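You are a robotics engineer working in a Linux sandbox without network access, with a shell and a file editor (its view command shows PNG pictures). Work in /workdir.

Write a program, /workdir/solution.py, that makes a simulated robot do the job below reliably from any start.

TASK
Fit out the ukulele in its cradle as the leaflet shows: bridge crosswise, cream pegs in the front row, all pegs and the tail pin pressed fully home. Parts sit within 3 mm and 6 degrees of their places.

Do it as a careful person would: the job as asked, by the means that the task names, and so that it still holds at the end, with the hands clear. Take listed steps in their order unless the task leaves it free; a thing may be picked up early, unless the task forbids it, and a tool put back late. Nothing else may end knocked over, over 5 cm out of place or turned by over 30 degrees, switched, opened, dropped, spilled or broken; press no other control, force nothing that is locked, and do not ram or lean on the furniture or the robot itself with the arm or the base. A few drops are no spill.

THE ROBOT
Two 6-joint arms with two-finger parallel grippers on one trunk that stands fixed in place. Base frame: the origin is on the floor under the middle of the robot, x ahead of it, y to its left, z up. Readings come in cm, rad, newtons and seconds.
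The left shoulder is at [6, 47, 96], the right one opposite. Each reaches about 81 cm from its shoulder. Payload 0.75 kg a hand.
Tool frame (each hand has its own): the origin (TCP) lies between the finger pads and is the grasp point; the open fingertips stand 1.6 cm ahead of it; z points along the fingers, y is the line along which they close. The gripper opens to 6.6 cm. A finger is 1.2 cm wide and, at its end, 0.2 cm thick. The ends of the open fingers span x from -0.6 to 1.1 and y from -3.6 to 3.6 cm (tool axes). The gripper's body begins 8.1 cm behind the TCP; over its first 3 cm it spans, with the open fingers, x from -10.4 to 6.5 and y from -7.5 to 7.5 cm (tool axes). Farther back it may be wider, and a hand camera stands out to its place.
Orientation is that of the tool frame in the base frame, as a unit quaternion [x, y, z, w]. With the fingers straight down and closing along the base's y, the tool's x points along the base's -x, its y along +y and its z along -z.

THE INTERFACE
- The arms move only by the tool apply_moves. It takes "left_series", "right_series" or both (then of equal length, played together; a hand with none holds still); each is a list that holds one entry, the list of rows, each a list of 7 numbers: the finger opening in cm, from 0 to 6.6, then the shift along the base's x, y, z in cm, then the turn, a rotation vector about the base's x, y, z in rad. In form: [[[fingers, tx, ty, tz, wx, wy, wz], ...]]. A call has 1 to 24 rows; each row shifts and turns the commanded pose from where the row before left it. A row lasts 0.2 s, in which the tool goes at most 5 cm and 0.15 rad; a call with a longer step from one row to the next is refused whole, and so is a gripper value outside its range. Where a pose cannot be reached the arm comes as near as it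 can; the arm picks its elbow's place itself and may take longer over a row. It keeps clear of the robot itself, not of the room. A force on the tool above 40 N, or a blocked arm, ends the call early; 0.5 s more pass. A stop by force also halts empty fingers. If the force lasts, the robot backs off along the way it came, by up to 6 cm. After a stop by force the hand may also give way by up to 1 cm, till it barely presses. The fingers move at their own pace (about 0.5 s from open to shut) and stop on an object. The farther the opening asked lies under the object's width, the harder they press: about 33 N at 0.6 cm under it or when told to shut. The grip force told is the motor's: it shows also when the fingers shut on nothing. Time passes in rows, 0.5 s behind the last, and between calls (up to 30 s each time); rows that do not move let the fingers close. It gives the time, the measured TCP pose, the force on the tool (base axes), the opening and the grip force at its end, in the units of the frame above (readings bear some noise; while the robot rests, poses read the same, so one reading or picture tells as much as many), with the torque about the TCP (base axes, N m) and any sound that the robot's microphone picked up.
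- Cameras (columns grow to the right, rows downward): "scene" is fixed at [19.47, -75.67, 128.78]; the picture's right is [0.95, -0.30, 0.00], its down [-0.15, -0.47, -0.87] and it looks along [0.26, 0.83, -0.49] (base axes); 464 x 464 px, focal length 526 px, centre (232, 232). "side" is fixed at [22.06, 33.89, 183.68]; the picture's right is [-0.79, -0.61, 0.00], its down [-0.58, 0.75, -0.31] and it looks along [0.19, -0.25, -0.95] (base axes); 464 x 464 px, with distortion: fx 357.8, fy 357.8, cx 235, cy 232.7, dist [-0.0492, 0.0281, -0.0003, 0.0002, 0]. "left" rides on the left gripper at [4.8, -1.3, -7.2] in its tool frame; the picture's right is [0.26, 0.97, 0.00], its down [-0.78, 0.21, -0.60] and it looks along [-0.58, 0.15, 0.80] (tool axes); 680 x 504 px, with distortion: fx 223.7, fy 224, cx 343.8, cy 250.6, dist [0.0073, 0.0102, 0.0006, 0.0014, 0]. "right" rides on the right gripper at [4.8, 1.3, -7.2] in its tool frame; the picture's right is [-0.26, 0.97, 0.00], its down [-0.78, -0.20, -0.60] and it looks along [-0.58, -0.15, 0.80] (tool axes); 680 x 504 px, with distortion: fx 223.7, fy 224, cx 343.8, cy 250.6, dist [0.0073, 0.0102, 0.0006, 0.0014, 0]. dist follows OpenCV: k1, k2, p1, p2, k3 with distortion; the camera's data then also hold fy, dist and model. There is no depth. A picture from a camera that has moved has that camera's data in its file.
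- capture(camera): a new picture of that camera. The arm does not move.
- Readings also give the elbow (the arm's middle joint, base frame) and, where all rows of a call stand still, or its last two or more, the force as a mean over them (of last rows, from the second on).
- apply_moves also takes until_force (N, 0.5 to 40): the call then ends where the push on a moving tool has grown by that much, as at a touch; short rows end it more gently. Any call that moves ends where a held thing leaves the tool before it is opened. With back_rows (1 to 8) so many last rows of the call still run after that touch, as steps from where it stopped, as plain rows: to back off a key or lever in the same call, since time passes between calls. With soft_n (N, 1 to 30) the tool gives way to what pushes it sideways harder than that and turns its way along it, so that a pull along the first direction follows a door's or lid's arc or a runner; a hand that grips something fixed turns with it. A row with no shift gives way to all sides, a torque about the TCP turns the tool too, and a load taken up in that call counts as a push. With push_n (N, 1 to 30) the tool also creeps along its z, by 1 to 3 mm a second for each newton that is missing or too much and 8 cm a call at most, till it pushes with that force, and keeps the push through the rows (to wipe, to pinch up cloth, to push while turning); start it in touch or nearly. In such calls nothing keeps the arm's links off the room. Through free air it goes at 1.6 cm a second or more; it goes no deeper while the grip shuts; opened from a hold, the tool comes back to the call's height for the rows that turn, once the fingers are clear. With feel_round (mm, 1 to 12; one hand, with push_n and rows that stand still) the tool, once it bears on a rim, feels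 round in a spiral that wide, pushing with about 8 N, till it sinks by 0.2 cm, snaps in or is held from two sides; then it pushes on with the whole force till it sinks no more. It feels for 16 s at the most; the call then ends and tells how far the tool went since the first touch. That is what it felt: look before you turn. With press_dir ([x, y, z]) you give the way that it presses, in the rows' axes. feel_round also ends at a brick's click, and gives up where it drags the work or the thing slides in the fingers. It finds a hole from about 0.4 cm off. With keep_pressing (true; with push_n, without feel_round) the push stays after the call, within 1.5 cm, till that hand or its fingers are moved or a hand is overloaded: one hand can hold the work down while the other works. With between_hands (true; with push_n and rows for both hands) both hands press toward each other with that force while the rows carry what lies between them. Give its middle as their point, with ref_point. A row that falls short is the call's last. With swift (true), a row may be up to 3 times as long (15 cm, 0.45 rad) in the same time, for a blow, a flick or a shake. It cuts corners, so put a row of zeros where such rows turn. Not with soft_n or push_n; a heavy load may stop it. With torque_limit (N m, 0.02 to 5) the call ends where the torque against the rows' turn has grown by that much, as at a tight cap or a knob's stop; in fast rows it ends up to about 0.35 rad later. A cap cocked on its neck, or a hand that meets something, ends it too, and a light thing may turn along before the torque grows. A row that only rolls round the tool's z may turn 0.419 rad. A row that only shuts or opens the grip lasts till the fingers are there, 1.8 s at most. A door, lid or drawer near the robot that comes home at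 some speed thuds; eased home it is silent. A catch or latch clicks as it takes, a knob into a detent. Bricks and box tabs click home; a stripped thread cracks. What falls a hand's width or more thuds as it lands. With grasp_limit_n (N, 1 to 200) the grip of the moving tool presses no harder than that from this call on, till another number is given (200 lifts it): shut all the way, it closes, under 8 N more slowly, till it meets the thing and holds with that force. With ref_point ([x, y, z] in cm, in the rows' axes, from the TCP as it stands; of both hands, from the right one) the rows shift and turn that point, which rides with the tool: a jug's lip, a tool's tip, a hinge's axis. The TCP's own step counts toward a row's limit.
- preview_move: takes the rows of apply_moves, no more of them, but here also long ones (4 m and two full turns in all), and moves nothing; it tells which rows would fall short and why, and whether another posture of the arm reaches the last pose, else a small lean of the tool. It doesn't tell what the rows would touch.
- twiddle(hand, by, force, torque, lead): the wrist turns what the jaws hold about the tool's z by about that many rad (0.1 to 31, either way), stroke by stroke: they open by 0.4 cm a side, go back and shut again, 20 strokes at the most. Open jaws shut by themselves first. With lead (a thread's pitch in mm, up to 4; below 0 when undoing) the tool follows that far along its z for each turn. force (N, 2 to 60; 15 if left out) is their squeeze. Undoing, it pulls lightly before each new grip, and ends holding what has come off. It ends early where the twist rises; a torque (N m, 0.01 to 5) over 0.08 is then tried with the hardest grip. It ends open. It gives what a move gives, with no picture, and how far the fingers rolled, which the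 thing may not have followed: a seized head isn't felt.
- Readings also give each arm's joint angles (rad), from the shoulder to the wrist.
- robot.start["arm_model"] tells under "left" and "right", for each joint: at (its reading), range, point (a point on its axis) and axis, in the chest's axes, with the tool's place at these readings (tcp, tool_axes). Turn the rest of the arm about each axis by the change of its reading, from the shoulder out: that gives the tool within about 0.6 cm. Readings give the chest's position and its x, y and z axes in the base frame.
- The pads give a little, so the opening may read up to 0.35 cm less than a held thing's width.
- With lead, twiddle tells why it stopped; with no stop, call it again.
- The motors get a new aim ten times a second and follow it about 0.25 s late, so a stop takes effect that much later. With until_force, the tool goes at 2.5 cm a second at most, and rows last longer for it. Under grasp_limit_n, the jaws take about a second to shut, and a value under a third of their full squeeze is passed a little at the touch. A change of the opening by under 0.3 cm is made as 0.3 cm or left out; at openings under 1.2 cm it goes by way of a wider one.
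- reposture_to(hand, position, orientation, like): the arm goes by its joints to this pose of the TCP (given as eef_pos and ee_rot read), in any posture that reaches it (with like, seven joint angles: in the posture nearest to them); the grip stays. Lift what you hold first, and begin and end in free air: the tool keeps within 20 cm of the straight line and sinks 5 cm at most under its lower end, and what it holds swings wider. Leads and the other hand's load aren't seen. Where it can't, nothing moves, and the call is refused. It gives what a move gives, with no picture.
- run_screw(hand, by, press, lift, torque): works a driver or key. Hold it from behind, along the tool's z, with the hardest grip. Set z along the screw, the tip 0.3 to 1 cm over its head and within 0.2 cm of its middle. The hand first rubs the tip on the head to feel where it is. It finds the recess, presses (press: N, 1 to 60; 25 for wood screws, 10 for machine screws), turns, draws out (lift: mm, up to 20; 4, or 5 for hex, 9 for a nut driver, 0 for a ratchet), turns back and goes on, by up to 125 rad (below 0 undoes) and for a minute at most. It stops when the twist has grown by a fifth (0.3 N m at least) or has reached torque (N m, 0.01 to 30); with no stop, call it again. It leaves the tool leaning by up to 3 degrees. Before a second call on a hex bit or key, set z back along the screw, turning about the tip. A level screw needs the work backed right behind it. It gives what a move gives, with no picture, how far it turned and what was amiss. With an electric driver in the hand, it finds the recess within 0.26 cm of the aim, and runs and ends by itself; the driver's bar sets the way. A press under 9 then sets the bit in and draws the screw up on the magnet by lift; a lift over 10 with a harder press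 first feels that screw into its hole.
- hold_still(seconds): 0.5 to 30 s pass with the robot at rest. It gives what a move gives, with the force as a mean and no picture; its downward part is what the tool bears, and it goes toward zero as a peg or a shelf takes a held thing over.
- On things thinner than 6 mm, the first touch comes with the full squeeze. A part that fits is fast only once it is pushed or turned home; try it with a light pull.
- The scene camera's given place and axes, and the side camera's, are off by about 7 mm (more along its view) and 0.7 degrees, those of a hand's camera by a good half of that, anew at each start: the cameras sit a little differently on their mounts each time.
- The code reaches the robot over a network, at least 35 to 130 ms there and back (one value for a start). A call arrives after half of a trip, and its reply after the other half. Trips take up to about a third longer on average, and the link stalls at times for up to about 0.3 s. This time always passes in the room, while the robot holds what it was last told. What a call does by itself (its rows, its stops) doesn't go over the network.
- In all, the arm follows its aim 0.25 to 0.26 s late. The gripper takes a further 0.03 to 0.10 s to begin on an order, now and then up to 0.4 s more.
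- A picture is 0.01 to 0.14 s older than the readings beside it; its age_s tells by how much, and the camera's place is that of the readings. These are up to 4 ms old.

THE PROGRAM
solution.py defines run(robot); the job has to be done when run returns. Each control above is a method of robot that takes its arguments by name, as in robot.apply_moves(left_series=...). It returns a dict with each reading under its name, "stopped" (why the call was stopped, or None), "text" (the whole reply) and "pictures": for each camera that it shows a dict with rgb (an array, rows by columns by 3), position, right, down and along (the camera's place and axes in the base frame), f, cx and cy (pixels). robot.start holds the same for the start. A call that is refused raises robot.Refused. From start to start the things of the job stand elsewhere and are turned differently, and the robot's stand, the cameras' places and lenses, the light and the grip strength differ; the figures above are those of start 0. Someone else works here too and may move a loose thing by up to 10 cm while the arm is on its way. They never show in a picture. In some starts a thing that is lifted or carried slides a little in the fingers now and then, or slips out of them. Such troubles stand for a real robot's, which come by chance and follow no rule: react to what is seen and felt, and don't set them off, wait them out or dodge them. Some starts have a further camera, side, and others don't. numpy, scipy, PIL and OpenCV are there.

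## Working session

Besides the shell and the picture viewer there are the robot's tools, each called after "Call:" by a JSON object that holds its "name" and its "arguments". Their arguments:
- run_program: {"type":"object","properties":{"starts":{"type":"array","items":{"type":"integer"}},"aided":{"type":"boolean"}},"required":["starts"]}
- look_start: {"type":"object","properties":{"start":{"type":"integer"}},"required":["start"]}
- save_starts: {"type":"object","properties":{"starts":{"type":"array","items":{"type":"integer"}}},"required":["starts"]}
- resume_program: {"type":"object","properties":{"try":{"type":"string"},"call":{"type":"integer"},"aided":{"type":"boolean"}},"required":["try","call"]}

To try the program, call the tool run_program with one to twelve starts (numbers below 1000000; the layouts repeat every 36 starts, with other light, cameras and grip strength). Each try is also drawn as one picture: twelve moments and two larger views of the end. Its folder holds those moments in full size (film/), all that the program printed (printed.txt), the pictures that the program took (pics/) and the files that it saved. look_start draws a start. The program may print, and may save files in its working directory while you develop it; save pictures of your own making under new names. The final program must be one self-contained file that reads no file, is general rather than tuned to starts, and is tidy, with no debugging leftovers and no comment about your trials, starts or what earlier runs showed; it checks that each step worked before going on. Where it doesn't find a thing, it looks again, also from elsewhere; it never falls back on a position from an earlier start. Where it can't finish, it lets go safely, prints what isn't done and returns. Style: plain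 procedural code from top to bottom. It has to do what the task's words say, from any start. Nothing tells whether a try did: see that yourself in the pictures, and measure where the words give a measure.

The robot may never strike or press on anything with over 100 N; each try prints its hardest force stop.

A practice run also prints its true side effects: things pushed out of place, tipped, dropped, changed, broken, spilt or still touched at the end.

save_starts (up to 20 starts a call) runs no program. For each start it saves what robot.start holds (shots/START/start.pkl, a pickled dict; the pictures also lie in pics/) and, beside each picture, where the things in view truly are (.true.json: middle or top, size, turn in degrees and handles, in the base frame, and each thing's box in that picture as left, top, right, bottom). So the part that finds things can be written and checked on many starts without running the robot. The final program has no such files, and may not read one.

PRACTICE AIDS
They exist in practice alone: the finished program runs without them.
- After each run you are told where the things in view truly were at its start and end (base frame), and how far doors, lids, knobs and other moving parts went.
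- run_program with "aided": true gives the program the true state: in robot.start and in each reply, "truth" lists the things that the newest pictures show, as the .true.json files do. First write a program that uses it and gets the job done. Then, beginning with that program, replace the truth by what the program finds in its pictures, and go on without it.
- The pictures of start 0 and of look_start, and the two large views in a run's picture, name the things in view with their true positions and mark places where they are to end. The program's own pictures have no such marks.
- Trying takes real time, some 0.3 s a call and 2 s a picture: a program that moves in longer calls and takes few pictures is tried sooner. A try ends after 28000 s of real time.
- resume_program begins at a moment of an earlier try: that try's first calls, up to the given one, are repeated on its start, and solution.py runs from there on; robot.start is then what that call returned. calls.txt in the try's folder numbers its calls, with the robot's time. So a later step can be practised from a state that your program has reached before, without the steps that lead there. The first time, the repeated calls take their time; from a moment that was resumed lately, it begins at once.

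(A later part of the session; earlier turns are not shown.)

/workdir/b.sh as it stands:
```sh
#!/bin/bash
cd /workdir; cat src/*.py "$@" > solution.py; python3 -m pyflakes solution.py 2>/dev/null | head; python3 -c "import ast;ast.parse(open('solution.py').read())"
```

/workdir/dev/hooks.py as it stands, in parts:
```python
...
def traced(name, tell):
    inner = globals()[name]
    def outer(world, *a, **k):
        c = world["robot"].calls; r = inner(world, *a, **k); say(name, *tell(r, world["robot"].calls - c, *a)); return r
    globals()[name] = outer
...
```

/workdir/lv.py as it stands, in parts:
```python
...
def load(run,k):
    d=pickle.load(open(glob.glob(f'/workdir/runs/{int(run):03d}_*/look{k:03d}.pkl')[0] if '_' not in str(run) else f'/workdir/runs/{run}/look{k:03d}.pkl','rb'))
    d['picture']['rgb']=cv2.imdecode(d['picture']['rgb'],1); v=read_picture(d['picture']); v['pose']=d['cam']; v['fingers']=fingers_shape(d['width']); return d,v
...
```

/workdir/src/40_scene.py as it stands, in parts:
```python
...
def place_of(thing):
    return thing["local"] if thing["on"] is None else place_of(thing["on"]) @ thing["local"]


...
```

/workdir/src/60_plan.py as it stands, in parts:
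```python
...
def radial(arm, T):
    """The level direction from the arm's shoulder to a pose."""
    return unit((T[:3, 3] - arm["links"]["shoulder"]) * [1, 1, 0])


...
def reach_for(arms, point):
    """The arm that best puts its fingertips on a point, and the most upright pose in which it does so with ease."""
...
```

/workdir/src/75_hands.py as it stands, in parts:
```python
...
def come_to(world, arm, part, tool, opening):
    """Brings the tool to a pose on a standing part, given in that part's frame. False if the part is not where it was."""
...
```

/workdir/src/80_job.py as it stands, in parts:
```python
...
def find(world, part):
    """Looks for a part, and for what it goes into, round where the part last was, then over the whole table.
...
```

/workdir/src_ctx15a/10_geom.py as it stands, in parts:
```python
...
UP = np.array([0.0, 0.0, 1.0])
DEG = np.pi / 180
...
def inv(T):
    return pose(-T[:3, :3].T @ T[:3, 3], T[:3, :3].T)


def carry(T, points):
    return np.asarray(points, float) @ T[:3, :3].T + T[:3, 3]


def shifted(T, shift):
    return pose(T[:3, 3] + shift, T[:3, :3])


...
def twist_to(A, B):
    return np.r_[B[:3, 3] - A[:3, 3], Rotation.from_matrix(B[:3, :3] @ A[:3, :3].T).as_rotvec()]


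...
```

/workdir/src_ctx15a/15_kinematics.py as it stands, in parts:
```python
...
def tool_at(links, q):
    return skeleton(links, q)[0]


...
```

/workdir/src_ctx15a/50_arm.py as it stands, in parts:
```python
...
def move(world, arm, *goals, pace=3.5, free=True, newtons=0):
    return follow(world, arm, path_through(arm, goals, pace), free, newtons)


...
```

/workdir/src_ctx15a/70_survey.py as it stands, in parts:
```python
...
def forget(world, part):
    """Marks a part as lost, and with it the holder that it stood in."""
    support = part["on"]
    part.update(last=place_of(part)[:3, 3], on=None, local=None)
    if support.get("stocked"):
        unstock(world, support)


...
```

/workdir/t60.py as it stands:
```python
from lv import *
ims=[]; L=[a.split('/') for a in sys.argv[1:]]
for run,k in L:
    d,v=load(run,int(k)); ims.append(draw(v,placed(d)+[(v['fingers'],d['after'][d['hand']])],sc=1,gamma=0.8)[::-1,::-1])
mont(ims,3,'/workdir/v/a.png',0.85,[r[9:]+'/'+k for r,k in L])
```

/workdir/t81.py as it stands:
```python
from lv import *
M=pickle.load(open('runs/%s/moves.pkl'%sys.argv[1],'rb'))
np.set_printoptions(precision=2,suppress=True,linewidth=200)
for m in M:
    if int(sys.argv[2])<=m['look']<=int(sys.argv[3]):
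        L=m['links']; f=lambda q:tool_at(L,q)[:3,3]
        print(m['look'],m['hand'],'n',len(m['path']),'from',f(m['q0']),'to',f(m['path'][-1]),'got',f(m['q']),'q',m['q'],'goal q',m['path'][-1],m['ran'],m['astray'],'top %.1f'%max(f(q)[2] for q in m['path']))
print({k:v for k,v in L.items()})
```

```bash
cd /workdir && grep -v sink runs/041_start284/log.txt | cut -c1-170 | head -30
```

```text
5 survey 15
6 see_standing True [71.85, 44.07, 74.04] uku 0.62/146 sou 0.83/310 sou 0.83/310
7 see_standing True [71.85, 44.07, 74.04] uku 0.83/38 sou 0.82/358 sou 0.82/358
8 see_held +1.19 +23.98 h -0.48 -0.41 r +0.3 +0.2 -32.7 F [25, 1, -8] w 1.67 [1.35, -0.01, 2.63] uku 0.90/78 sou 0.86/320
8 pick soundboard True left cost 1.0 w 1.8 tilt 33.14 False
9 see_held -0.07 -0.25 h +6.31 +6.53 r -0.1 +1.2 -0.4 F [15, -9, -5] w 1.67 [1.36, -0.02, 2.63] uku 0.94/433 sou 0.87/316
10 see_held +0.03 +0.00 h +1.12 +1.58 r +0.9 +2.5 -0.3 F [4, -2, 6] w 1.67 [1.36, -0.01, 2.63] uku 0.97/742 sou 0.87/320
11 see_held -0.04 +0.04 h +0.75 +1.18 r +0.8 +2.4 -0.5 F [3, -4, 5] w 1.67 [1.35, -0.01, 2.63] uku 0.97/797 sou 0.88/327
11 line_up 2 -0.04 +0.04 h +0.75 +1.18 r +0.8 +2.4 -0.5
12 see_held +0.10 -0.03 h -0.54 -0.23 r -0.3 +1.7 +0.0 F [-8, 2, 5] w 1.67 [1.35, -0.0, 2.62] uku 0.96/1066 sou 0.72/189 sou 0.80/193
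12 push_in 2 +0.13 +0.02 h -0.66 -0.38 r -0.3 +1.6 +0.2
12 enter ----- soundboard True 17
13 inspect soundboard True proud 0.04 +0.01 -0.01 h -0.63 -0.56 r +0.3 -0.2 +0.3 uku 0.97/838 sou 0.72/268 sou 0.72/268
13 fit_part ===== soundboard True 40 calls; now 57 t 107.7 cpu 20.13 wall 99.34
```

```bash
cd /workdir && cat > dev/far.py <<'EOF'


traced("draw_near", lambda r, n, p: [n, p.get("last")])
_fit_part = fit_part
def fit_part(world, part):
    if part["name"] != "soundboard": raise RuntimeError("budget")
    for _ in range(2):
        arm = world["arms"][0]
        way = -radial(arm, place_of(part))
        far = 74.0 - np.linalg.norm((place_of(part)[:3, 3] - arm["links"]["shoulder"])[:2])
        tool = reach_for([arm], place_of(part)[:3, 3] + part["rim"] @ np.array([way, UP]) + 0.6 * UP - far * way)[1]
        tool = shifted(tool, far * way)
        if far > 1.5 and come_to(world, arm, part, inv(place_of(part)) @ tool, 0):
            pressed = shifted(arm["local"], -1.8 * UP)
            move(world, arm, pressed, shifted(pressed, -far * way), pace=0.5, free=False)
            move(world, arm, shifted(arm["local"], 3 * UP), pace=1.0, free=False)
            forget(world, part); find(world, part)
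    return _fit_part(world, part)
EOF
./b.sh dev/hooks.py dev/far.py
```

```text
(no output)
```

Call:
{"name": "run_program", "arguments": {"starts": [284,275]}}

```text
start 284: the program ran to its end; ended at 241 s after 105 calls; force stops 0; side effects: none; picture: runs/042_start284/film.png
truly, at the start (base frame, cm): round soundboard middle [71.2, 44.0, 74.9], turned -123.0 degrees; cream bone saddle middle [44.0, 43.5, 75.4], turned -90.0 degrees; black string nut middle [47.0, 24.9, 74.9], turned -6.0 degrees; dark fretboard middle [44.8, 6.1, 75.2], turned -87.0 degrees; shell medallion middle [39.3, 24.3, 74.7], turned -101.0 degrees; shell medallion middle [37.8, 8.0, 74.7], turned 1.0 degrees; cream tuning peg middle [42.0, -15.5, 76.3], turned -90.0 degrees; cream tuning peg middle [42.0, -20.5, 76.3], turned -90.0 degrees; cream tuning peg middle [42.0, -25.5, 76.3], turned -90.0 degrees; cream tuning peg middle [42.0, -30.5, 76.3], turned -90.0 degrees; black tuning peg middle [47.5, -15.5, 76.3], turned -90.0 degrees; black tuning peg middle [47.5, -20.5, 76.3], turned -90.0 degrees; black tuning peg middle [47.5, -25.5, 76.3], turned -90.0 degrees; black tuning peg middle [47.5, -30.5, 76.3], turned -90.0 degrees; brass tail pin middle [44.7, -35.5, 76.0], turned -90.0 degrees; ukulele body middle [61.0, 4.3, 76.9], turned -90.0 degrees
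truly, at the end (base frame, cm): round soundboard middle [81.3, 43.5, 74.9], turned -125.0 degrees; cream bone saddle middle [44.0, 43.5, 75.4], turned -90.0 degrees; black string nut middle [47.0, 24.9, 74.9], turned -6.0 degrees; dark fretboard middle [44.8, 6.1, 75.2], turned -87.0 degrees; shell medallion middle [39.3, 24.3, 74.7], turned -101.0 degrees; shell medallion middle [37.8, 8.0, 74.7], turned 1.0 degrees; cream tuning peg middle [42.0, -15.5, 76.3], turned -90.0 degrees; cream tuning peg middle [42.0, -20.5, 76.3], turned -90.0 degrees; cream tuning peg middle [42.0, -25.5, 76.3], turned -90.0 degrees; cream tuning peg middle [42.0, -30.5, 76.3], turned -90.0 degrees; black tuning peg middle [47.5, -15.5, 76.3], turned -90.0 degrees; black tuning peg middle [47.5, -20.5, 76.3], turned -90.0 degrees; black tuning peg middle [47.5, -25.5, 76.3], turned -90.0 degrees; black tuning peg middle [47.5, -30.5, 76.3], turned -90.0 degrees; brass tail pin middle [44.7, -35.5, 76.0], turned -90.0 degrees; ukulele body middle [61.0, 4.3, 76.9], turned -90.0 degrees
budget
29 looks 105 calls 241 s; wall 206

start 275: the program ran to its end; ended at 215 s after 101 calls; force stops 0; side effects: none; picture: runs/042_start275/film.png
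truly, at the start (base frame, cm): round soundboard middle [66.5, 45.1, 74.9], turned -33.0 degrees; cream bone saddle middle [44.0, 43.5, 75.4], turned -90.0 degrees; black string nut middle [47.4, 50.6, 74.9], turned -1.0 degrees; dark fretboard middle [43.2, 6.3, 75.2], turned -82.0 degrees; shell medallion middle [45.3, 30.2, 74.7], turned -36.0 degrees; shell medallion middle [44.6, -9.8, 74.7], turned -68.0 degrees; cream tuning peg middle [42.0, -15.5, 76.3], turned -90.0 degrees; cream tuning peg middle [42.0, -20.5, 76.3], turned -90.0 degrees; cream tuning peg middle [42.0, -25.5, 76.3], turned -90.0 degrees; cream tuning peg middle [42.0, -30.5, 76.3], turned -90.0 degrees; black tuning peg middle [47.5, -15.5, 76.3], turned -90.0 degrees; black tuning peg middle [47.5, -20.5, 76.3], turned -90.0 degrees; black tuning peg middle [47.5, -25.5, 76.3], turned -90.0 degrees; black tuning peg middle [47.5, -30.5, 76.3], turned -90.0 degrees; brass tail pin middle [44.7, -35.5, 76.0], turned -90.0 degrees; ukulele body middle [61.0, 4.3, 76.9], turned -90.0 degrees
truly, at the end (base frame, cm): round soundboard middle [61.1, 22.4, 78.1], turned -90.0 degrees; cream bone saddle middle [44.0, 43.5, 75.4], turned -90.0 degrees; black string nut middle [47.4, 50.6, 74.9], turned -1.0 degrees; dark fretboard middle [43.2, 6.3, 75.2], turned -82.0 degrees; shell medallion middle [45.3, 30.2, 74.7], turned -36.0 degrees; shell medallion middle [44.6, -9.8, 74.7], turned -68.0 degrees; cream tuning peg middle [42.0, -15.5, 76.3], turned -90.0 degrees; cream tuning peg middle [42.0, -20.5, 76.3], turned -90.0 degrees; cream tuning peg middle [42.0, -25.5, 76.3], turned -90.0 degrees; cream tuning peg middle [42.0, -30.5, 76.3], turned -90.0 degrees; black tuning peg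 middle [47.5, -15.5, 76.3], turned -90.0 degrees; black tuning peg middle [47.5, -20.5, 76.3], turned -90.0 degrees; black tuning peg middle [47.5, -25.5, 76.3], turned -90.0 degrees; black tuning peg middle [47.5, -30.5, 76.3], turned -90.0 degrees; brass tail pin middle [44.7, -35.5, 76.0], turned -90.0 degrees; ukulele body middle [61.0, 4.2, 76.9], turned -90.0 degrees
budget
26 looks 101 calls 215 s; wall 203
```

```bash
cd /workdir && for s in 284 275; do grep -v sink runs/042_start$s/log.txt | cut -c1-150 | head -36; done; python3 t81.py 042_start284 10 15 | cut -c1-210
```

```text
5 survey 15
6 see_standing True [71.92, 44.08, 74.03] uku 0.00/0 sou 0.91/272 sou 0.91/272
7 see_standing True [71.92, 44.08, 74.03] uku 0.00/0 sou 0.93/162 sou 0.93/162
8 find soundboard True [80.33, 43.31, 74.03] 0.02
9 see_standing True [80.33, 43.36, 74.03] uku 0.00/0 sou 0.80/226 sou 0.80/226
10 see_standing True [80.33, 43.36, 74.03] uku 0.00/0 sou 0.85/218 sou 0.85/218
10 draw_near 9 [80.33, 43.36, 74.03]
11 find soundboard True [80.63, 42.98, 74.03] 0.02
12 see_standing True [80.63, 43.12, 74.03] uku 0.00/0 sou 0.79/241 sou 0.79/241
13 see_standing True [80.64, 43.12, 74.03] uku 0.00/0 sou 0.87/185 sou 0.87/185
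13 draw_near 9 [80.64, 43.12, 74.03]
14 find soundboard True [81.06, 42.65, 74.03] 0.02
15 see_standing True [81.09, 42.86, 74.03] uku 0.00/0 sou 0.84/253 sou 0.84/253
16 see_standing True [81.08, 42.86, 74.03] uku 0.00/0 sou 0.94/158 sou 0.94/158
16 draw_near 11 [81.08, 42.86, 74.03]
17 find soundboard True [81.09, 42.46, 74.03] 0.02
18 see_standing True [81.11, 42.71, 74.03] uku 0.00/0 sou 0.82/251 sou 0.82/251
19 see_standing True [81.11, 42.7, 74.03] uku 0.00/0 sou 0.88/169 sou 0.88/169
19 draw_near 10 [81.11, 42.7, 74.03]
20 find soundboard True [81.67, 42.27, 74.03] 0.02
21 see_standing True [81.71, 42.57, 74.03] uku 0.00/0 sou 0.83/257 sou 0.83/257
22 see_standing True [81.71, 42.57, 74.03] uku 0.00/0 sou 0.95/159 sou 0.95/159
22 draw_near 11 [81.71, 42.57, 74.03]
23 find soundboard True [82.04, 42.11, 74.03] 0.02
25 find soundboard True [81.43, 43.51, 74.03] 0.01
27 find soundboard True [81.44, 43.52, 74.03] 0.01
28 fit_part ===== soundboard False 75 calls; now 105 t 240.9 cpu 27.98 wall 205.94
5 survey 16
6 see_standing True [66.5, 44.83, 74.05] uku 0.30/28 sou 0.94/291 sou 0.94/291
7 see_standing True [66.48, 44.84, 74.05] uku 0.27/7 sou 0.94/176 sou 0.94/176
8 find soundboard True [74.91, 39.77, 74.05] 0.05
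9 see_standing True [74.84, 39.83, 74.05] uku 0.00/0 sou 0.93/285 sou 0.93/285
10 see_standing True [74.84, 39.83, 74.05] uku 0.00/0 sou 0.99/181 sou 0.99/181
11 find soundboard True [80.01, 38.75, 74.05] 0.05
12 see_standing True [79.94, 38.95, 74.05] uku 0.00/0 sou 0.91/270 sou 0.91/270
13 see_standing True [79.95, 38.96, 74.05] uku 0.00/0 sou 1.00/166 sou 1.00/166
13 draw_near 9 [79.95, 38.96, 74.05]
14 find soundboard True [74.53, 38.44, 74.05] 0.04
15 see_standing True [74.55, 38.46, 74.05] uku 0.00/0 sou 0.97/241 sou 0.97/241
16 see_standing True [74.56, 38.46, 74.05] uku 0.00/0 sou 0.95/133 sou 0.95/133
16 draw_near 8 [74.56, 38.46, 74.05]
17 find soundboard True [69.05, 38.6, 74.05] 0.05
18 see_standing True [69.06, 38.61, 74.05] uku 0.00/0 sou 0.83/331 sou 0.83/331
19 see_standing True [69.06, 38.61, 74.05] uku 0.00/0 sou 0.92/386 sou 0.92/386
20 see_held +0.59 +18.35 h -0.97 -0.81 r -0.8 +0.5 +45.8 F [16, -4, -9] w 1.7 [0.81, -0.01, 2.35] uku 0.00/0 uku 0.00/0 sou 0.81/299
20 pick soundboard True left cost 2.06 w 1.8 tilt 33.13 False
21 see_held -0.15 +1.51 h +5.35 +5.74 r +1.0 +2.0 -2.0 F [18, -9, -6] w 1.7 [0.81, -0.01, 2.35] uku 0.27/171 uku 0.93/429 sou 0.83/295
22 see_held +0.14 -0.07 h +1.63 +2.06 r +0.8 +2.3 -0.1 F [4, -2, 5] w 1.7 [0.81, -0.01, 2.35] uku 0.98/743 sou 0.86/305
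23 see_held -0.18 +0.03 h +0.58 +1.02 r +0.8 +2.4 -0.5 F [2, -1, 5] w 1.7 [0.81, -0.01, 2.35] uku 0.96/874 sou 0.85/305
23 line_up 2 -0.18 +0.03 h +0.58 +1.02 r +0.8 +2.4 -0.5
24 see_held +0.06 -0.05 h -0.72 -0.43 r -1.2 +1.2 +0.3 F [-13, 10, 6] w 1.7 [0.81, -0.01, 2.35] uku 0.97/1134 sou 0.79/170 sou 0.84/170
24 push_in 0 +0.06 -0.05 h -0.72 -0.43 r -1.2 +1.2 +0.3
24 enter ----- soundboard True 17
25 inspect soundboard True proud 0.07 +0.03 -0.06 h -0.55 -0.53 r +0.0 +0.1 -0.0 uku 0.97/870 sou 0.89/280
25 fit_part ===== soundboard True 58 calls; now 101 t 215.3 cpu 26.44 wall 203.22
10 left n 5 from [74.99 43.46 80.73] to [75.47 43.54 78.24] got [75.83 43.54 78.67] q [ 0.06  1.04  0.99 -0.13  0.34  0.13] goal q [ 0.06  1.04  1.   -0.15  0.34  0.15] True False top 80.7
11 left n 5 from [75.85 43.56 78.67] to [75.48 43.55 76.47] got [75.35 43.63 76.24] q [ 0.06  1.08  0.98 -0.16  0.33  0.16] goal q [ 0.06  1.08  0.98 -0.17  0.32  0.17] True False top 78.4
11 left n 2 from [75.35 43.63 76.24] to [75.48 43.55 76.47] got [75.54 43.66 76.58] q [ 0.06  1.08  0.98 -0.17  0.32  0.17] goal q [ 0.06  1.08  0.98 -0.17  0.32  0.17] True False top 76.5
11 left n 26 from [75.54 43.66 76.58] to [69.55 43.96 74.78] got [69.86 44.01 75.66] q [ 0.06  0.91  1.38 -0.71  0.08  0.72] goal q [ 0.06  0.93  1.38 -0.69  0.08  0.71] True False top 76.5
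11 left n 6 from [69.86 44.01 75.66] to [69.86 44.01 78.66] got [69.88 44.19 78.95] q [ 0.06  0.84  1.4  -0.41  0.13  0.41] goal q [ 0.06  0.84  1.4  -0.44  0.13  0.45] True False top 78.7
11 left n 16 from [69.88 44.19 78.95] to [71.07 43.41 87.46] got [70.92 43.54 87.09] q [ 0.06  0.91  0.81 -0.04  1.01  0.04] goal q [ 0.07  0.91  0.79 -0.04  1.02  0.04] True False top 87.5
12 left n 12 from [70.97 43.58 87.07] to [75.78 43.24 81.45] got [75.77 43.38 81.38] q [ 0.06  0.99  0.98 -0.09  0.4   0.08] goal q [ 0.06  0.99  0.98 -0.1   0.4   0.09] True False top 87.1
13 left n 5 from [75.82 43.42 81.36] to [75.81 43.5  78.21] got [75.88 43.67 78.39] q [ 0.06  1.05  0.96 -0.17  0.36  0.17] goal q [ 0.07  1.06  0.97 -0.16  0.36  0.17] True False top 81.4
14 left n 4 from [75.9  43.72 78.4 ] to [75.79 43.54 76.46] got [75.8  43.66 76.63] q [ 0.06  1.09  0.96 -0.19  0.33  0.19] goal q [ 0.07  1.09  0.95 -0.18  0.34  0.18] True False top 78.1
14 left n 2 from [75.8  43.66 76.63] to [75.79 43.54 76.46] got [75.81 43.59 76.31] q [ 0.06  1.09  0.95 -0.17  0.33  0.17] goal q [ 0.07  1.09  0.95 -0.18  0.34  0.18] True False top 76.5
14 left n 27 from [75.81 43.59 76.31] to [69.82 43.91 74.51] got [70.34 43.89 75.64] q [ 0.07  0.93  1.36 -0.67  0.1   0.69] goal q [ 0.07  0.94  1.36 -0.65  0.09  0.67] True False top 76.2
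14 left n 6 from [70.34 43.89 75.64] to [70.34 43.89 78.64] got [70.49 43.77 78.94] q [ 0.07  0.86  1.37 -0.47  0.14  0.49] goal q [ 0.07  0.86  1.37 -0.44  0.14  0.46] True False top 78.6
14 left n 15 from [70.49 43.77 78.94] to [71.07 43.42 87.45] got [71.07 43.35 87.33] q [ 0.07  0.92  0.78 -0.05  1.04  0.04] goal q [ 0.07  0.91  0.79 -0.05  1.02  0.04] True False top 87.5
15 left n 12 from [71.15 43.38 87.36] to [76.22 43.17 81.44] got [76.09 43.42 81.95] q [ 0.06  0.99  0.97 -0.1   0.41  0.09] goal q [ 0.07  1.01  0.95 -0.09  0.41  0.09] True False top 87.4
{'shoulder': array([ 6.01, 47.  , 96.01]), 'upper': np.float64(30.585208843491653), 'rest': np.float64(1.3747105529081018), 'fore': np.float64(29.998938314547065), 'hand': np.float64(19.972205686903987), 'sense
       [-1.82,  1.22],
       [ 0.03,  3.11],
       [-3.05,  3.05],
       [-1.83,  2.2 ],
       [-3.05,  3.05]])}
```

```bash
cd /workdir && rm -f v/a.png; python3 t60.py 042_start284/10 042_start284/13 042_start275/13; python3 t81.py 042_start275 13 17 | cut -c1-210; python3 - <<'EOF'
from lv import *
for run,ks in (('042_start284',(7,10,13,16)),('042_start275',(7,10,13,16))):
  for k in ks:
    D,v=load(run,k); A=D['after']['left']; S=D['after']['soundboard']; print(run,k,(carry(A,[0.84,0,1.6])-S[:3,3]).round(2),'tilt %.0f'%(np.arccos(-A[2,2])/DEG))
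EOF
```

```text
13 left n 12 from [76.02 40.81 82.01] to [76.06 41.68 78.95] got [75.95 41.76 78.88] q [ 0.06  1.07  0.9   0.16  0.44 -0.13] goal q [ 0.06  1.07  0.89  0.15  0.45 -0.12] True False top 89.0
14 left n 4 from [75.91 41.73 78.79] to [76.04 41.75 77.25] got [75.96 41.83 77.  ] q [ 0.06  1.11  0.88  0.15  0.44 -0.13] goal q [ 0.06  1.1   0.88  0.16  0.43 -0.14] True False top 78.6
14 left n 2 from [75.96 41.83 77.  ] to [76.04 41.75 77.25] got [75.97 41.89 77.31] q [ 0.06  1.1   0.89  0.15  0.43 -0.13] goal q [ 0.06  1.1   0.88  0.16  0.43 -0.14] True False top 77.3
14 left n 26 from [75.97 41.89 77.31] to [70.01 42.55 75.51] got [70.44 42.6  77.01] q [ 0.05  0.9   1.33  0.39  0.16 -0.38] goal q [ 0.05  0.93  1.33  0.4   0.17 -0.39] True False top 77.2
14 left n 6 from [70.44 42.6  77.01] to [70.44 42.6  80.01] got [70.3  42.61 80.03] q [ 0.05  0.83  1.35  0.29  0.21 -0.29] goal q [ 0.05  0.84  1.34  0.29  0.21 -0.28] True False top 80.0
14 left n 14 from [70.3  42.61 80.03] to [71.88 41.37 88.15] got [71.73 41.47 87.71] q [ 0.07  0.91  0.8   0.07  0.96 -0.05] goal q [ 0.06  0.91  0.79  0.09  0.97 -0.07] True False top 88.1
15 left n 7 from [71.66 41.47 87.67] to [71.03 41.28 82.22] got [71.19 41.27 82.3 ] q [ 0.06  0.93  0.96  0.13  0.77 -0.11] goal q [ 0.06  0.92  0.97  0.12  0.77 -0.1 ] True False top 87.7
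16 left n 5 from [71.14 41.26 82.24] to [71.19 41.5  79.04] got [71.06 41.6  79.03] q [ 0.06  0.98  0.97  0.12  0.72 -0.1 ] goal q [ 0.06  0.98  0.96  0.12  0.72 -0.11] True False top 82.2
17 left n 4 from [71.   41.56 78.95] to [71.19 41.54 77.26] got [71.18 41.6  77.28] q [ 0.06  1.02  0.95  0.13  0.7  -0.13] goal q [ 0.06  1.02  0.95  0.12  0.7  -0.12] True False top 78.7
17 left n 26 from [71.18 41.6  77.28] to [65.23 42.34 75.48] got [65.92 42.39 76.9 ] q [ 0.05  0.83  1.36  0.2   0.46 -0.22] goal q [ 0.05  0.85  1.37  0.2   0.46 -0.21] True False top 77.2
17 left n 6 from [65.92 42.39 76.9 ] to [65.92 42.39 79.9 ] got [65.7  42.49 79.85] q [ 0.05  0.77  1.37  0.17  0.52 -0.19] goal q [ 0.05  0.77  1.36  0.18  0.51 -0.19] True False top 79.9
17 left n 11 from [65.7  42.49 79.85] to [71.87 41.12 87.97] got [71.78 41.32 88.02] q [ 0.06  0.84  0.96  0.1   0.79 -0.09] goal q [ 0.06  0.84  0.96  0.11  0.78 -0.1 ] True False top 88.0
{'shoulder': array([ 5.99, 46.99, 96.01]), 'upper': np.float64(30.58692694600097), 'rest': np.float64(1.3749985378594076), 'fore': np.float64(30.00388974783103), 'hand': np.float64(19.97211556145217), 'sense': 
       [-1.82,  1.22],
       [ 0.03,  3.11],
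       [-3.05,  3.05],
       [-1.83,  2.2 ],
       [-3.05,  3.05]])}
042_start284 7 [-3.77  0.    2.69] tilt 40
042_start284 10 [-3.35  0.14  3.06] tilt 46
042_start284 13 [-3.64  0.31  2.78] tilt 45
042_start284 16 [-3.74  0.29  2.31] tilt 45
042_start275 7 [-3.47 -0.93  2.76] tilt 41
042_start275 10 [-3.75  0.45  2.62] tilt 40
042_start275 13 [-3.89  0.36  2.42] tilt 40
042_start275 16 [-4.01  0.52  2.67] tilt 25
```

View /workdir/v/a.png

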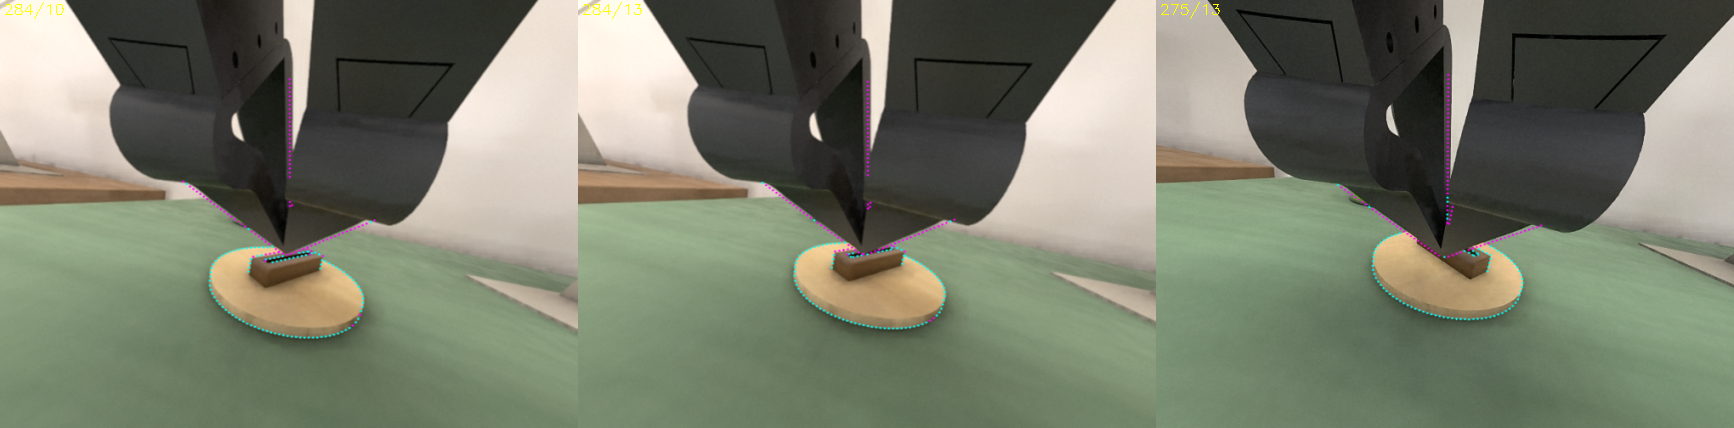

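```bash
cd /workdir && sed -i 's/far = 74.0/far = 71.5/' dev/far.py && ./b.sh dev/hooks.py dev/far.py
```

```text
(no output)
```

Call:
{"name": "run_program", "arguments": {"starts": [284,285]}}

```text
start 284: the program ran to its end; ended at 150 s after 80 calls; force stops 0; side effects: none; picture: runs/043_start284/film.png
truly, at the start (base frame, cm): round soundboard middle [71.2, 44.0, 74.9], turned -123.0 degrees; cream bone saddle middle [44.0, 43.5, 75.4], turned -90.0 degrees; black string nut middle [47.0, 24.9, 74.9], turned -6.0 degrees; dark fretboard middle [44.8, 6.1, 75.2], turned -87.0 degrees; shell medallion middle [39.3, 24.3, 74.7], turned -101.0 degrees; shell medallion middle [37.8, 8.0, 74.7], turned 1.0 degrees; cream tuning peg middle [42.0, -15.5, 76.3], turned -90.0 degrees; cream tuning peg middle [42.0, -20.5, 76.3], turned -90.0 degrees; cream tuning peg middle [42.0, -25.5, 76.3], turned -90.0 degrees; cream tuning peg middle [42.0, -30.5, 76.3], turned -90.0 degrees; black tuning peg middle [47.5, -15.5, 76.3], turned -90.0 degrees; black tuning peg middle [47.5, -20.5, 76.3], turned -90.0 degrees; black tuning peg middle [47.5, -25.5, 76.3], turned -90.0 degrees; black tuning peg middle [47.5, -30.5, 76.3], turned -90.0 degrees; brass tail pin middle [44.7, -35.5, 76.0], turned -90.0 degrees; ukulele body middle [61.0, 4.3, 76.9], turned -90.0 degrees
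truly, at the end (base frame, cm): round soundboard middle [61.1, 22.5, 78.1], turned -90.0 degrees; cream bone saddle middle [44.0, 43.5, 75.4], turned -90.0 degrees; black string nut middle [47.0, 24.9, 74.9], turned -6.0 degrees; dark fretboard middle [44.8, 6.1, 75.2], turned -87.0 degrees; shell medallion middle [39.3, 24.3, 74.7], turned -101.0 degrees; shell medallion middle [37.8, 8.0, 74.7], turned 1.0 degrees; cream tuning peg middle [42.0, -15.5, 76.3], turned -90.0 degrees; cream tuning peg middle [42.0, -20.5, 76.3], turned -90.0 degrees; cream tuning peg middle [42.0, -25.5, 76.3], turned -90.0 degrees; cream tuning peg middle [42.0, -30.5, 76.3], turned -90.0 degrees; black tuning peg middle [47.5, -15.5, 76.3], turned -90.0 degrees; black tuning peg middle [47.5, -20.5, 76.3], turned -90.0 degrees; black tuning peg middle [47.5, -25.5, 76.3], turned -90.0 degrees; black tuning peg middle [47.5, -30.5, 76.3], turned -90.0 degrees; brass tail pin middle [44.7, -35.5, 76.0], turned -90.0 degrees; ukulele body middle [61.0, 4.2, 76.9], turned -90.0 degrees
budget
20 looks 80 calls 150 s; wall 149

start 285: the program ran to its end; ended at 1796 s after 1096 calls; force stops 0; side effects: none; picture: runs/043_start285/film.png
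truly, at the start (base frame, cm): round soundboard middle [65.4, 46.4, 74.9], turned 117.0 degrees; cream bone saddle middle [44.0, 43.5, 75.4], turned -90.0 degrees; black string nut middle [41.9, 33.5, 74.9], turned 25.0 degrees; dark fretboard middle [42.5, -0.3, 75.2], turned -78.0 degrees; shell medallion middle [45.2, 26.8, 74.7], turned -136.0 degrees; shell medallion middle [52.4, 37.4, 74.7], turned 124.0 degrees; cream tuning peg middle [42.0, -15.5, 76.3], turned -90.0 degrees; cream tuning peg middle [42.0, -20.5, 76.3], turned -90.0 degrees; cream tuning peg middle [42.0, -25.5, 76.3], turned -90.0 degrees; cream tuning peg middle [42.0, -30.5, 76.3], turned -90.0 degrees; black tuning peg middle [47.5, -15.5, 76.3], turned -90.0 degrees; black tuning peg middle [47.5, -20.5, 76.3], turned -90.0 degrees; black tuning peg middle [47.5, -25.5, 76.3], turned -90.0 degrees; black tuning peg middle [47.5, -30.5, 76.3], turned -90.0 degrees; brass tail pin middle [44.7, -35.5, 76.0], turned -90.0 degrees; ukulele body middle [61.0, 4.3, 76.9], turned -90.0 degrees
truly, at the end (base frame, cm): round soundboard middle [61.0, 22.5, 78.1], turned 89.0 degrees; cream bone saddle middle [44.0, 43.5, 75.4], turned -90.0 degrees; black string nut middle [41.9, 33.5, 74.9], turned 25.0 degrees; dark fretboard middle [42.5, -0.3, 75.2], turned -78.0 degrees; shell medallion middle [45.2, 26.8, 74.7], turned -136.0 degrees; shell medallion middle [52.4, 37.4, 74.7], turned 124.0 degrees; cream tuning peg middle [42.0, -15.5, 76.3], turned -90.0 degrees; cream tuning peg middle [42.0, -20.5, 76.3], turned -90.0 degrees; cream tuning peg middle [42.0, -25.5, 76.3], turned -90.0 degrees; cream tuning peg middle [42.0, -30.5, 76.3], turned -90.0 degrees; black tuning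 peg middle [47.5, -15.5, 76.3], turned -90.0 degrees; black tuning peg middle [47.5, -20.5, 76.3], turned -90.0 degrees; black tuning peg middle [47.5, -25.5, 76.3], turned -90.0 degrees; black tuning peg middle [47.5, -30.5, 76.3], turned -90.0 degrees; brass tail pin middle [44.7, -35.5, 76.0], turned -90.0 degrees; ukulele body middle [61.0, 4.2, 76.9], turned -90.0 degrees
budget
145 looks 1096 calls 1796 s; wall 2311
```

```bash
cd /workdir && for s in 284 285; do grep -E "find|draw|pick|=====" runs/043_start$s/log.txt | cut -c1-150 | head -36; done
```

```text
8 find soundboard True [77.45, 43.85, 74.04] 0.02
10 draw_near 8 [77.45, 43.88, 74.04]
11 find soundboard True [71.96, 44.26, 74.04] 0.03
14 pick soundboard True left cost 0.81 w 1.8 tilt 33.15 False
19 fit_part ===== soundboard True 49 calls; now 80 t 149.9 cpu 21.78 wall 148.71
8 find soundboard True [75.14, 48.49, 74.07] 0.07
11 find soundboard True [78.34, 48.84, 74.08] 0.02
13 draw_near 10 [78.48, 48.69, 74.08]
14 find soundboard True [73.12, 48.56, 74.08] 0.02
17 pick soundboard True left cost 5.31 w 1.8 tilt 38.17 False
47 pick soundboard True left cost 4.93 w 1.8 tilt 38.17 False
77 pick soundboard True left cost 5.13 w 1.8 tilt 38.17 False
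107 pick soundboard True left cost 6.13 w 1.8 tilt 38.17 False
137 pick soundboard True left cost 7.05 w 1.8 tilt 38.17 False
144 fit_part ===== soundboard True 1054 calls; now 1096 t 1796.2 cpu 591.8 wall 2310.6
```

```bash
cd /workdir && sed -n 12,75p runs/043_start285/log.txt | cut -c1-170; echo ...; tail -22 runs/043_start285/log.txt | cut -c1-170
```

```text
15 see_standing True [73.15, 48.5, 74.08] uku 0.00/0 sou 0.76/323 sou 0.76/323
16 see_standing True [73.15, 48.5, 74.08] uku 0.00/0 sou 0.85/342 sou 0.85/342
17 see_held +0.42 +29.10 h -0.44 -0.31 r -0.7 +0.1 +34.4 F [22, -3, -9] w 1.71 [1.07, -0.01, 2.51] uku 0.00/0 sou 0.78/297 sou 0.79/299
17 pick soundboard True left cost 5.31 w 1.8 tilt 38.17 False
18 see_held +0.40 +0.02 h +6.32 +6.64 r +1.0 +1.5 +0.1 F [18, -11, -6] w 1.71 [1.06, -0.01, 2.51] uku 0.13/69 uku 0.22/180 sou 0.82/303
19 see_held -3.98 -1.82 h +5.67 +6.10 r +1.0 +2.3 +0.0 F [3, -2, 4] w 1.71 [1.06, -0.01, 2.51] uku 0.22/129 sou 0.76/290 sou 0.75/288
20 see_held -6.32 -2.84 h +10.85 +11.31 r +0.8 +2.5 +0.2 F [15, -11, -3] w 1.71 [1.07, -0.01, 2.51] uku 0.14/85 sou 0.77/286 sou 0.77/286
21 see_held -0.01 -0.10 h +1.52 +1.94 r +0.9 +2.2 -0.1 F [4, -4, 4] w 1.71 [1.06, -0.01, 2.51] uku 0.23/267 sou 0.75/287 sou 0.74/284
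22 see_held -0.13 -0.02 h +0.78 +1.21 r +0.6 +2.4 +0.0 F [0, -2, 3] w 1.71 [1.06, -0.01, 2.51] uku 0.27/288 sou 0.78/294 sou 0.78/295
22 line_up 2 -0.13 -0.02 h +0.78 +1.21 r +0.6 +2.4 +0.0
22 sink 0.39 -0.37 +0.06 h +0.06 +0.61 r +0.6 +3.1 -0.1 [-8, 5, 3]
22 sink 0.2 -0.42 +0.11 h -0.17 +0.40 r +0.6 +3.3 -0.0 [-8, 3, 6]
22 sink 0.2 -0.33 +0.11 h -0.15 +0.39 r +0.7 +3.0 -0.0 [-8, 3, 7]
22 sink 0.1 -0.26 +0.11 h -0.14 +0.36 r +0.6 +2.8 -0.1 [-3, 1, 6]
22 sink 0.1 -0.16 +0.14 h -0.15 +0.29 r +0.3 +2.5 -0.2 [-4, 2, 4]
22 sink 0.1 -0.05 +0.07 h -0.16 +0.22 r -0.4 +2.1 -0.2 [-2, 0, 4]
22 sink 0.1 -0.02 +0.06 h -0.19 +0.18 r -0.5 +2.0 -0.2 [-6, 3, 4]
22 sink 0.1 +0.19 +0.07 h -0.19 +0.09 r -0.9 +1.3 +0.1 [-4, 1, 4]
22 sink 0.1 +0.20 +0.07 h -0.22 +0.07 r -1.0 +1.3 +0.2 [-9, 4, 8]
22 sink 0.1 +0.27 +0.04 h -0.25 +0.05 r -1.3 +1.1 +0.3 [-8, 4, 6]
22 sink 0.1 +0.27 +0.03 h -0.26 +0.04 r -1.3 +1.1 +0.3 [-12, 8, 6]
22 sink 0.1 +0.34 -0.03 h -0.29 -0.00 r -1.5 +0.8 +0.4 [-3, 2, 6]
23 see_held +0.39 -0.04 h -0.24 +0.08 r -1.7 +0.7 +0.5 F [-3, 2, 6] w 1.71 [1.07, -0.01, 2.51] uku 0.11/168 uku 0.26/242 sou 0.82/304
24 see_held -0.04 +0.17 h +0.90 +1.34 r +0.7 +2.4 +0.3 F [18, -9, -9] w 1.71 [1.06, -0.01, 2.51] uku 0.31/217 sou 0.80/297 sou 0.79/294
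24 line_up 3 -0.04 +0.17 h +0.90 +1.34 r +0.7 +2.4 +0.3
24 sink 0.45 -0.34 +0.16 h +0.20 +0.77 r +1.3 +3.0 +0.2 [3, -2, 4]
24 sink 0.2 -0.54 +0.09 h -0.19 +0.44 r +1.0 +3.5 +0.1 [-6, 5, 4]
24 sink 0.2 -0.53 +0.09 h -0.20 +0.45 r +1.1 +3.5 -0.0 [-11, 7, 7]
24 sink 0.1 -0.42 -0.07 h -0.15 +0.40 r +0.7 +3.1 -0.2 [-6, 4, 5]
24 sink 0.1 -0.39 -0.09 h -0.15 +0.39 r +0.6 +3.1 -0.2 [-7, 4, 5]
24 sink 0.1 -0.38 -0.10 h -0.17 +0.37 r +0.5 +3.0 -0.1 [-15, 9, 7]
24 sink 0.1 -0.17 -0.23 h -0.18 +0.22 r -0.1 +2.3 -0.1 [-5, 2, 3]
24 sink 0.2 -0.06 -0.30 h -0.18 +0.17 r -0.4 +2.0 -0.1 [-5, 1, 5]
24 sink 0.1 -0.05 -0.30 h -0.21 +0.14 r -0.5 +1.9 -0.1 [-9, 4, 6]
24 sink 0.1 +0.07 -0.19 h -0.20 +0.11 r -0.7 +1.6 -0.1 [-4, 0, 4]
24 sink 0.1 +0.15 -0.08 h -0.21 +0.07 r -0.8 +1.4 -0.2 [-2, 0, 4]
24 sink 0.1 +0.27 -0.16 h -0.23 +0.04 r -1.2 +1.0 -0.1 [0, -1, 3]
24 sink 0.1 +0.29 -0.15 h -0.25 +0.01 r -1.3 +0.8 -0.0 [2, -2, 4]
25 see_held +0.35 -0.15 h -0.23 +0.05 r -1.4 +0.7 -0.0 F [2, -2, 4] w 1.71 [1.06, -0.02, 2.51] uku 0.13/257 uku 0.24/224 sou 0.82/302
26 see_held -0.13 +0.11 h +0.64 +1.14 r +0.9 +2.7 -0.2 F [1, 0, 3] w 1.71 [1.07, -0.02, 2.51] uku 0.25/293 sou 0.77/291 sou 0.77/288
26 line_up 4 -0.13 +0.11 h +0.64 +1.14 r +0.9 +2.7 -0.2
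26 sink 0.32 -0.38 +0.15 h +0.16 +0.73 r +1.1 +3.1 -0.1 [4, -2, 4]
26 sink 0.2 -0.45 +0.14 h -0.05 +0.56 r +1.2 +3.3 -0.2 [-1, 1, 5]
26 sink 0.2 -0.40 -0.03 h -0.18 +0.35 r +0.6 +3.0 +0.0 [-3, 1, 5]
26 sink 0.2 -0.36 -0.08 h -0.18 +0.31 r +0.4 +2.8 +0.1 [-3, 2, 6]
26 sink 0.1 -0.22 -0.20 h -0.17 +0.25 r +0.0 +2.4 -0.1 [-4, 0, 4]
26 sink 0.1 -0.18 -0.24 h -0.18 +0.22 r -0.2 +2.3 -0.2 [-5, 1, 5]
26 sink 0.1 -0.15 -0.31 h -0.19 +0.19 r -0.4 +2.1 -0.2 [-4, 2, 4]
26 sink 0.1 +0.07 -0.38 h -0.12 +0.17 r -0.8 +1.5 -0.1 [-1, -2, 4]
26 sink 0.1 +0.08 -0.32 h -0.21 +0.08 r -0.8 +1.4 -0.1 [-4, 2, 5]
26 sink 0.2 +0.17 -0.22 h -0.31 +0.03 r -1.6 +1.1 +0.3 [-6, 4, 6]
26 sink 0.2 +0.27 -0.19 h -0.34 -0.01 r -1.6 +0.9 -0.1 [-2, 0, 5]
26 sink 0.1 +0.28 -0.19 h -0.35 -0.02 r -1.7 +0.9 -0.1 [-12, 6, 6]
26 sink 0.1 +0.37 -0.16 h -0.33 +0.01 r -1.8 +0.6 -0.1 [-3, 1, 4]
26 sink 0.1 +0.38 -0.16 h -0.35 +0.01 r -1.9 +0.6 +0.0 [-3, 0, 6]
26 sink 0.1 +0.40 -0.16 h -0.36 -0.00 r -2.0 +0.5 +0.0 [-2, 1, 6]
27 see_held +0.43 -0.14 h -0.31 +0.08 r -2.2 +0.5 +0.1 F [-2, 1, 6] w 1.71 [1.07, -0.02, 2.51] uku 0.13/247 uku 0.27/266 sou 0.83/305
28 see_held -0.04 +0.27 h +0.85 +1.28 r +0.9 +2.2 +0.0 F [-12, 10, 4] w 1.71 [1.07, -0.02, 2.51] uku 0.14/165 uku 0.23/273 sou 0.82/298
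28 line_up 3 -0.04 +0.27 h +0.85 +1.28 r +0.9 +2.2 +0.0
28 sink 0.43 -0.20 +0.20 h +0.37 +0.90 r +1.0 +2.9 +0.3 [-14, 11, 4]
28 sink 0.2 -0.24 +0.22 h +0.21 +0.79 r +1.3 +3.1 +0.1 [-6, 5, 6]
28 sink 0.2 -0.21 +0.21 h +0.14 +0.71 r +1.3 +3.0 +0.0 [-5, 4, 5]
28 sink 0.2 -0.24 +0.21 h -0.01 +0.59 r +1.4 +3.1 -0.1 [-5, 4, 4]
28 sink 0.2 -0.34 +0.19 h -0.16 +0.49 r +1.4 +3.4 +0.2 [-13, 11, 4]
...
137 pick soundboard True left cost 7.05 w 1.8 tilt 38.17 False
138 see_held +0.36 -0.18 h +6.23 +6.46 r +0.6 +1.2 -0.0 F [7, -4, -7] w 1.71 [1.05, -0.01, 2.31] uku 0.14/88 uku 0.25/208 sou 0.81/299
139 see_held -4.09 -1.81 h +5.40 +5.91 r +1.2 +2.7 +0.2 F [16, -10, -5] w 1.71 [1.04, -0.01, 2.31] uku 0.24/222 sou 0.78/299 sou 0.79/298
140 see_held -3.00 -4.00 h +10.46 +10.98 r +0.7 +2.9 -8.2 F [15, -11, -4] w 1.71 [1.04, -0.0, 2.31] uku 0.93/408 sou 0.81/301
141 see_held +1.42 -0.28 h +1.62 +2.07 r +0.8 +2.5 -0.1 F [0, -1, 5] w 1.71 [1.05, -0.0, 2.31] uku 0.98/697 sou 0.79/301 sou 0.81/307
142 see_held -0.05 +0.28 h +0.71 +1.18 r +0.9 +2.5 -0.0 F [14, -11, -8] w 1.71 [1.04, -0.0, 2.31] uku 0.96/748 sou 0.83/310
142 line_up 2 -0.05 +0.28 h +0.71 +1.18 r +0.9 +2.5 -0.0
142 sink 0.36 -0.14 +0.33 h +0.49 +0.97 r +1.0 +2.6 +0.1 [3, -3, 4]
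142 sink 0.24 -0.43 +0.38 h +0.03 +0.64 r +1.0 +3.3 +0.4 [-8, 6, 3]
142 sink 0.2 -0.46 +0.29 h -0.07 +0.57 r +1.2 +3.5 +0.2 [-4, 4, 4]
142 sink 0.2 -0.41 +0.14 h -0.20 +0.40 r +0.9 +3.3 -0.0 [-3, 2, 3]
142 sink 0.2 -0.42 +0.12 h -0.39 +0.22 r +0.9 +3.4 -0.0 [-4, 3, 4]
142 sink 0.2 -0.39 +0.13 h -0.53 +0.07 r +0.9 +3.3 -0.0 [-5, 3, 5]
142 sink 0.2 -0.35 +0.13 h -0.56 +0.03 r +0.7 +3.3 -0.1 [-13, 8, 7]
142 sink 0.1 -0.18 +0.03 h -0.49 +0.00 r +0.4 +2.8 -0.1 [1, -1, 4]
142 sink 0.1 -0.10 -0.08 h -0.65 -0.20 r -0.2 +2.6 -0.1 [-3, 0, 4]
142 sink 0.2 -0.11 -0.10 h -0.79 -0.34 r -0.4 +2.5 -0.0 [-3, 1, 5]
143 see_held -0.02 -0.03 h -0.71 -0.27 r -0.3 +2.5 +0.0 F [-3, 1, 5] w 1.71 [1.05, -0.0, 2.31] uku 0.96/1066 sou 0.78/177 sou 0.78/181
143 push_in 0 -0.02 -0.03 h -0.71 -0.27 r -0.3 +2.5 +0.0
143 enter ----- soundboard True 13
144 inspect soundboard True proud 0.04 -0.02 -0.06 h -0.62 -0.56 r +0.2 +0.3 -0.3 uku 0.94/842 sou 0.89/308
144 fit_part ===== soundboard True 1054 calls; now 1096 t 1796.2 cpu 591.8 wall 2310.6
```

```bash
cd /workdir && cat > t86.py <<'EOF'
"""misreading over the looks"""
from lv import *
run=sys.argv[1]; M=pickle.load(open('runs/%s/moves.pkl'%run,'rb')); L={m['hand']:m['links'] for m in M}
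for k in [int(a) for a in sys.argv[2:]]:
    D=pickle.load(open(f'runs/{run}/look{k:03d}.pkl','rb')); h=D['hand']; m=twist_to(tool_at(L[h],D['q']),D['after'][h])
    print(k,h[0],D['after'][h][:3,3].round(1),m[:3].round(1),(m[3:]/DEG).round(1),' '.join('%s %.2f/%d'%(x[0][:3],x[3]['share'],x[3]['count']) for x in D['fits'][:6]), D['after']['ukulele'][:3,3].round(1))
EOF
python3 t86.py 043_start285 $(seq 0 21) 47 77 139 140 141 144
```

```text
Traceback (most recent call last):
  File "/workdir/t86.py", line 6, in <module>
    print(k,h[0],D['after'][h][:3,3].round(1),m[:3].round(1),(m[3:]/DEG).round(1),' '.join('%s %.2f/%d'%(x[0][:3],x[3]['share'],x[3]['count']) for x in D['fits'][:6]), D['after']['ukulele'][:3,3].round(1))
                                                                                                                                                                        ~~~~~~~~~~^^^^^^^^^^^
KeyError: 'ukulele'
```

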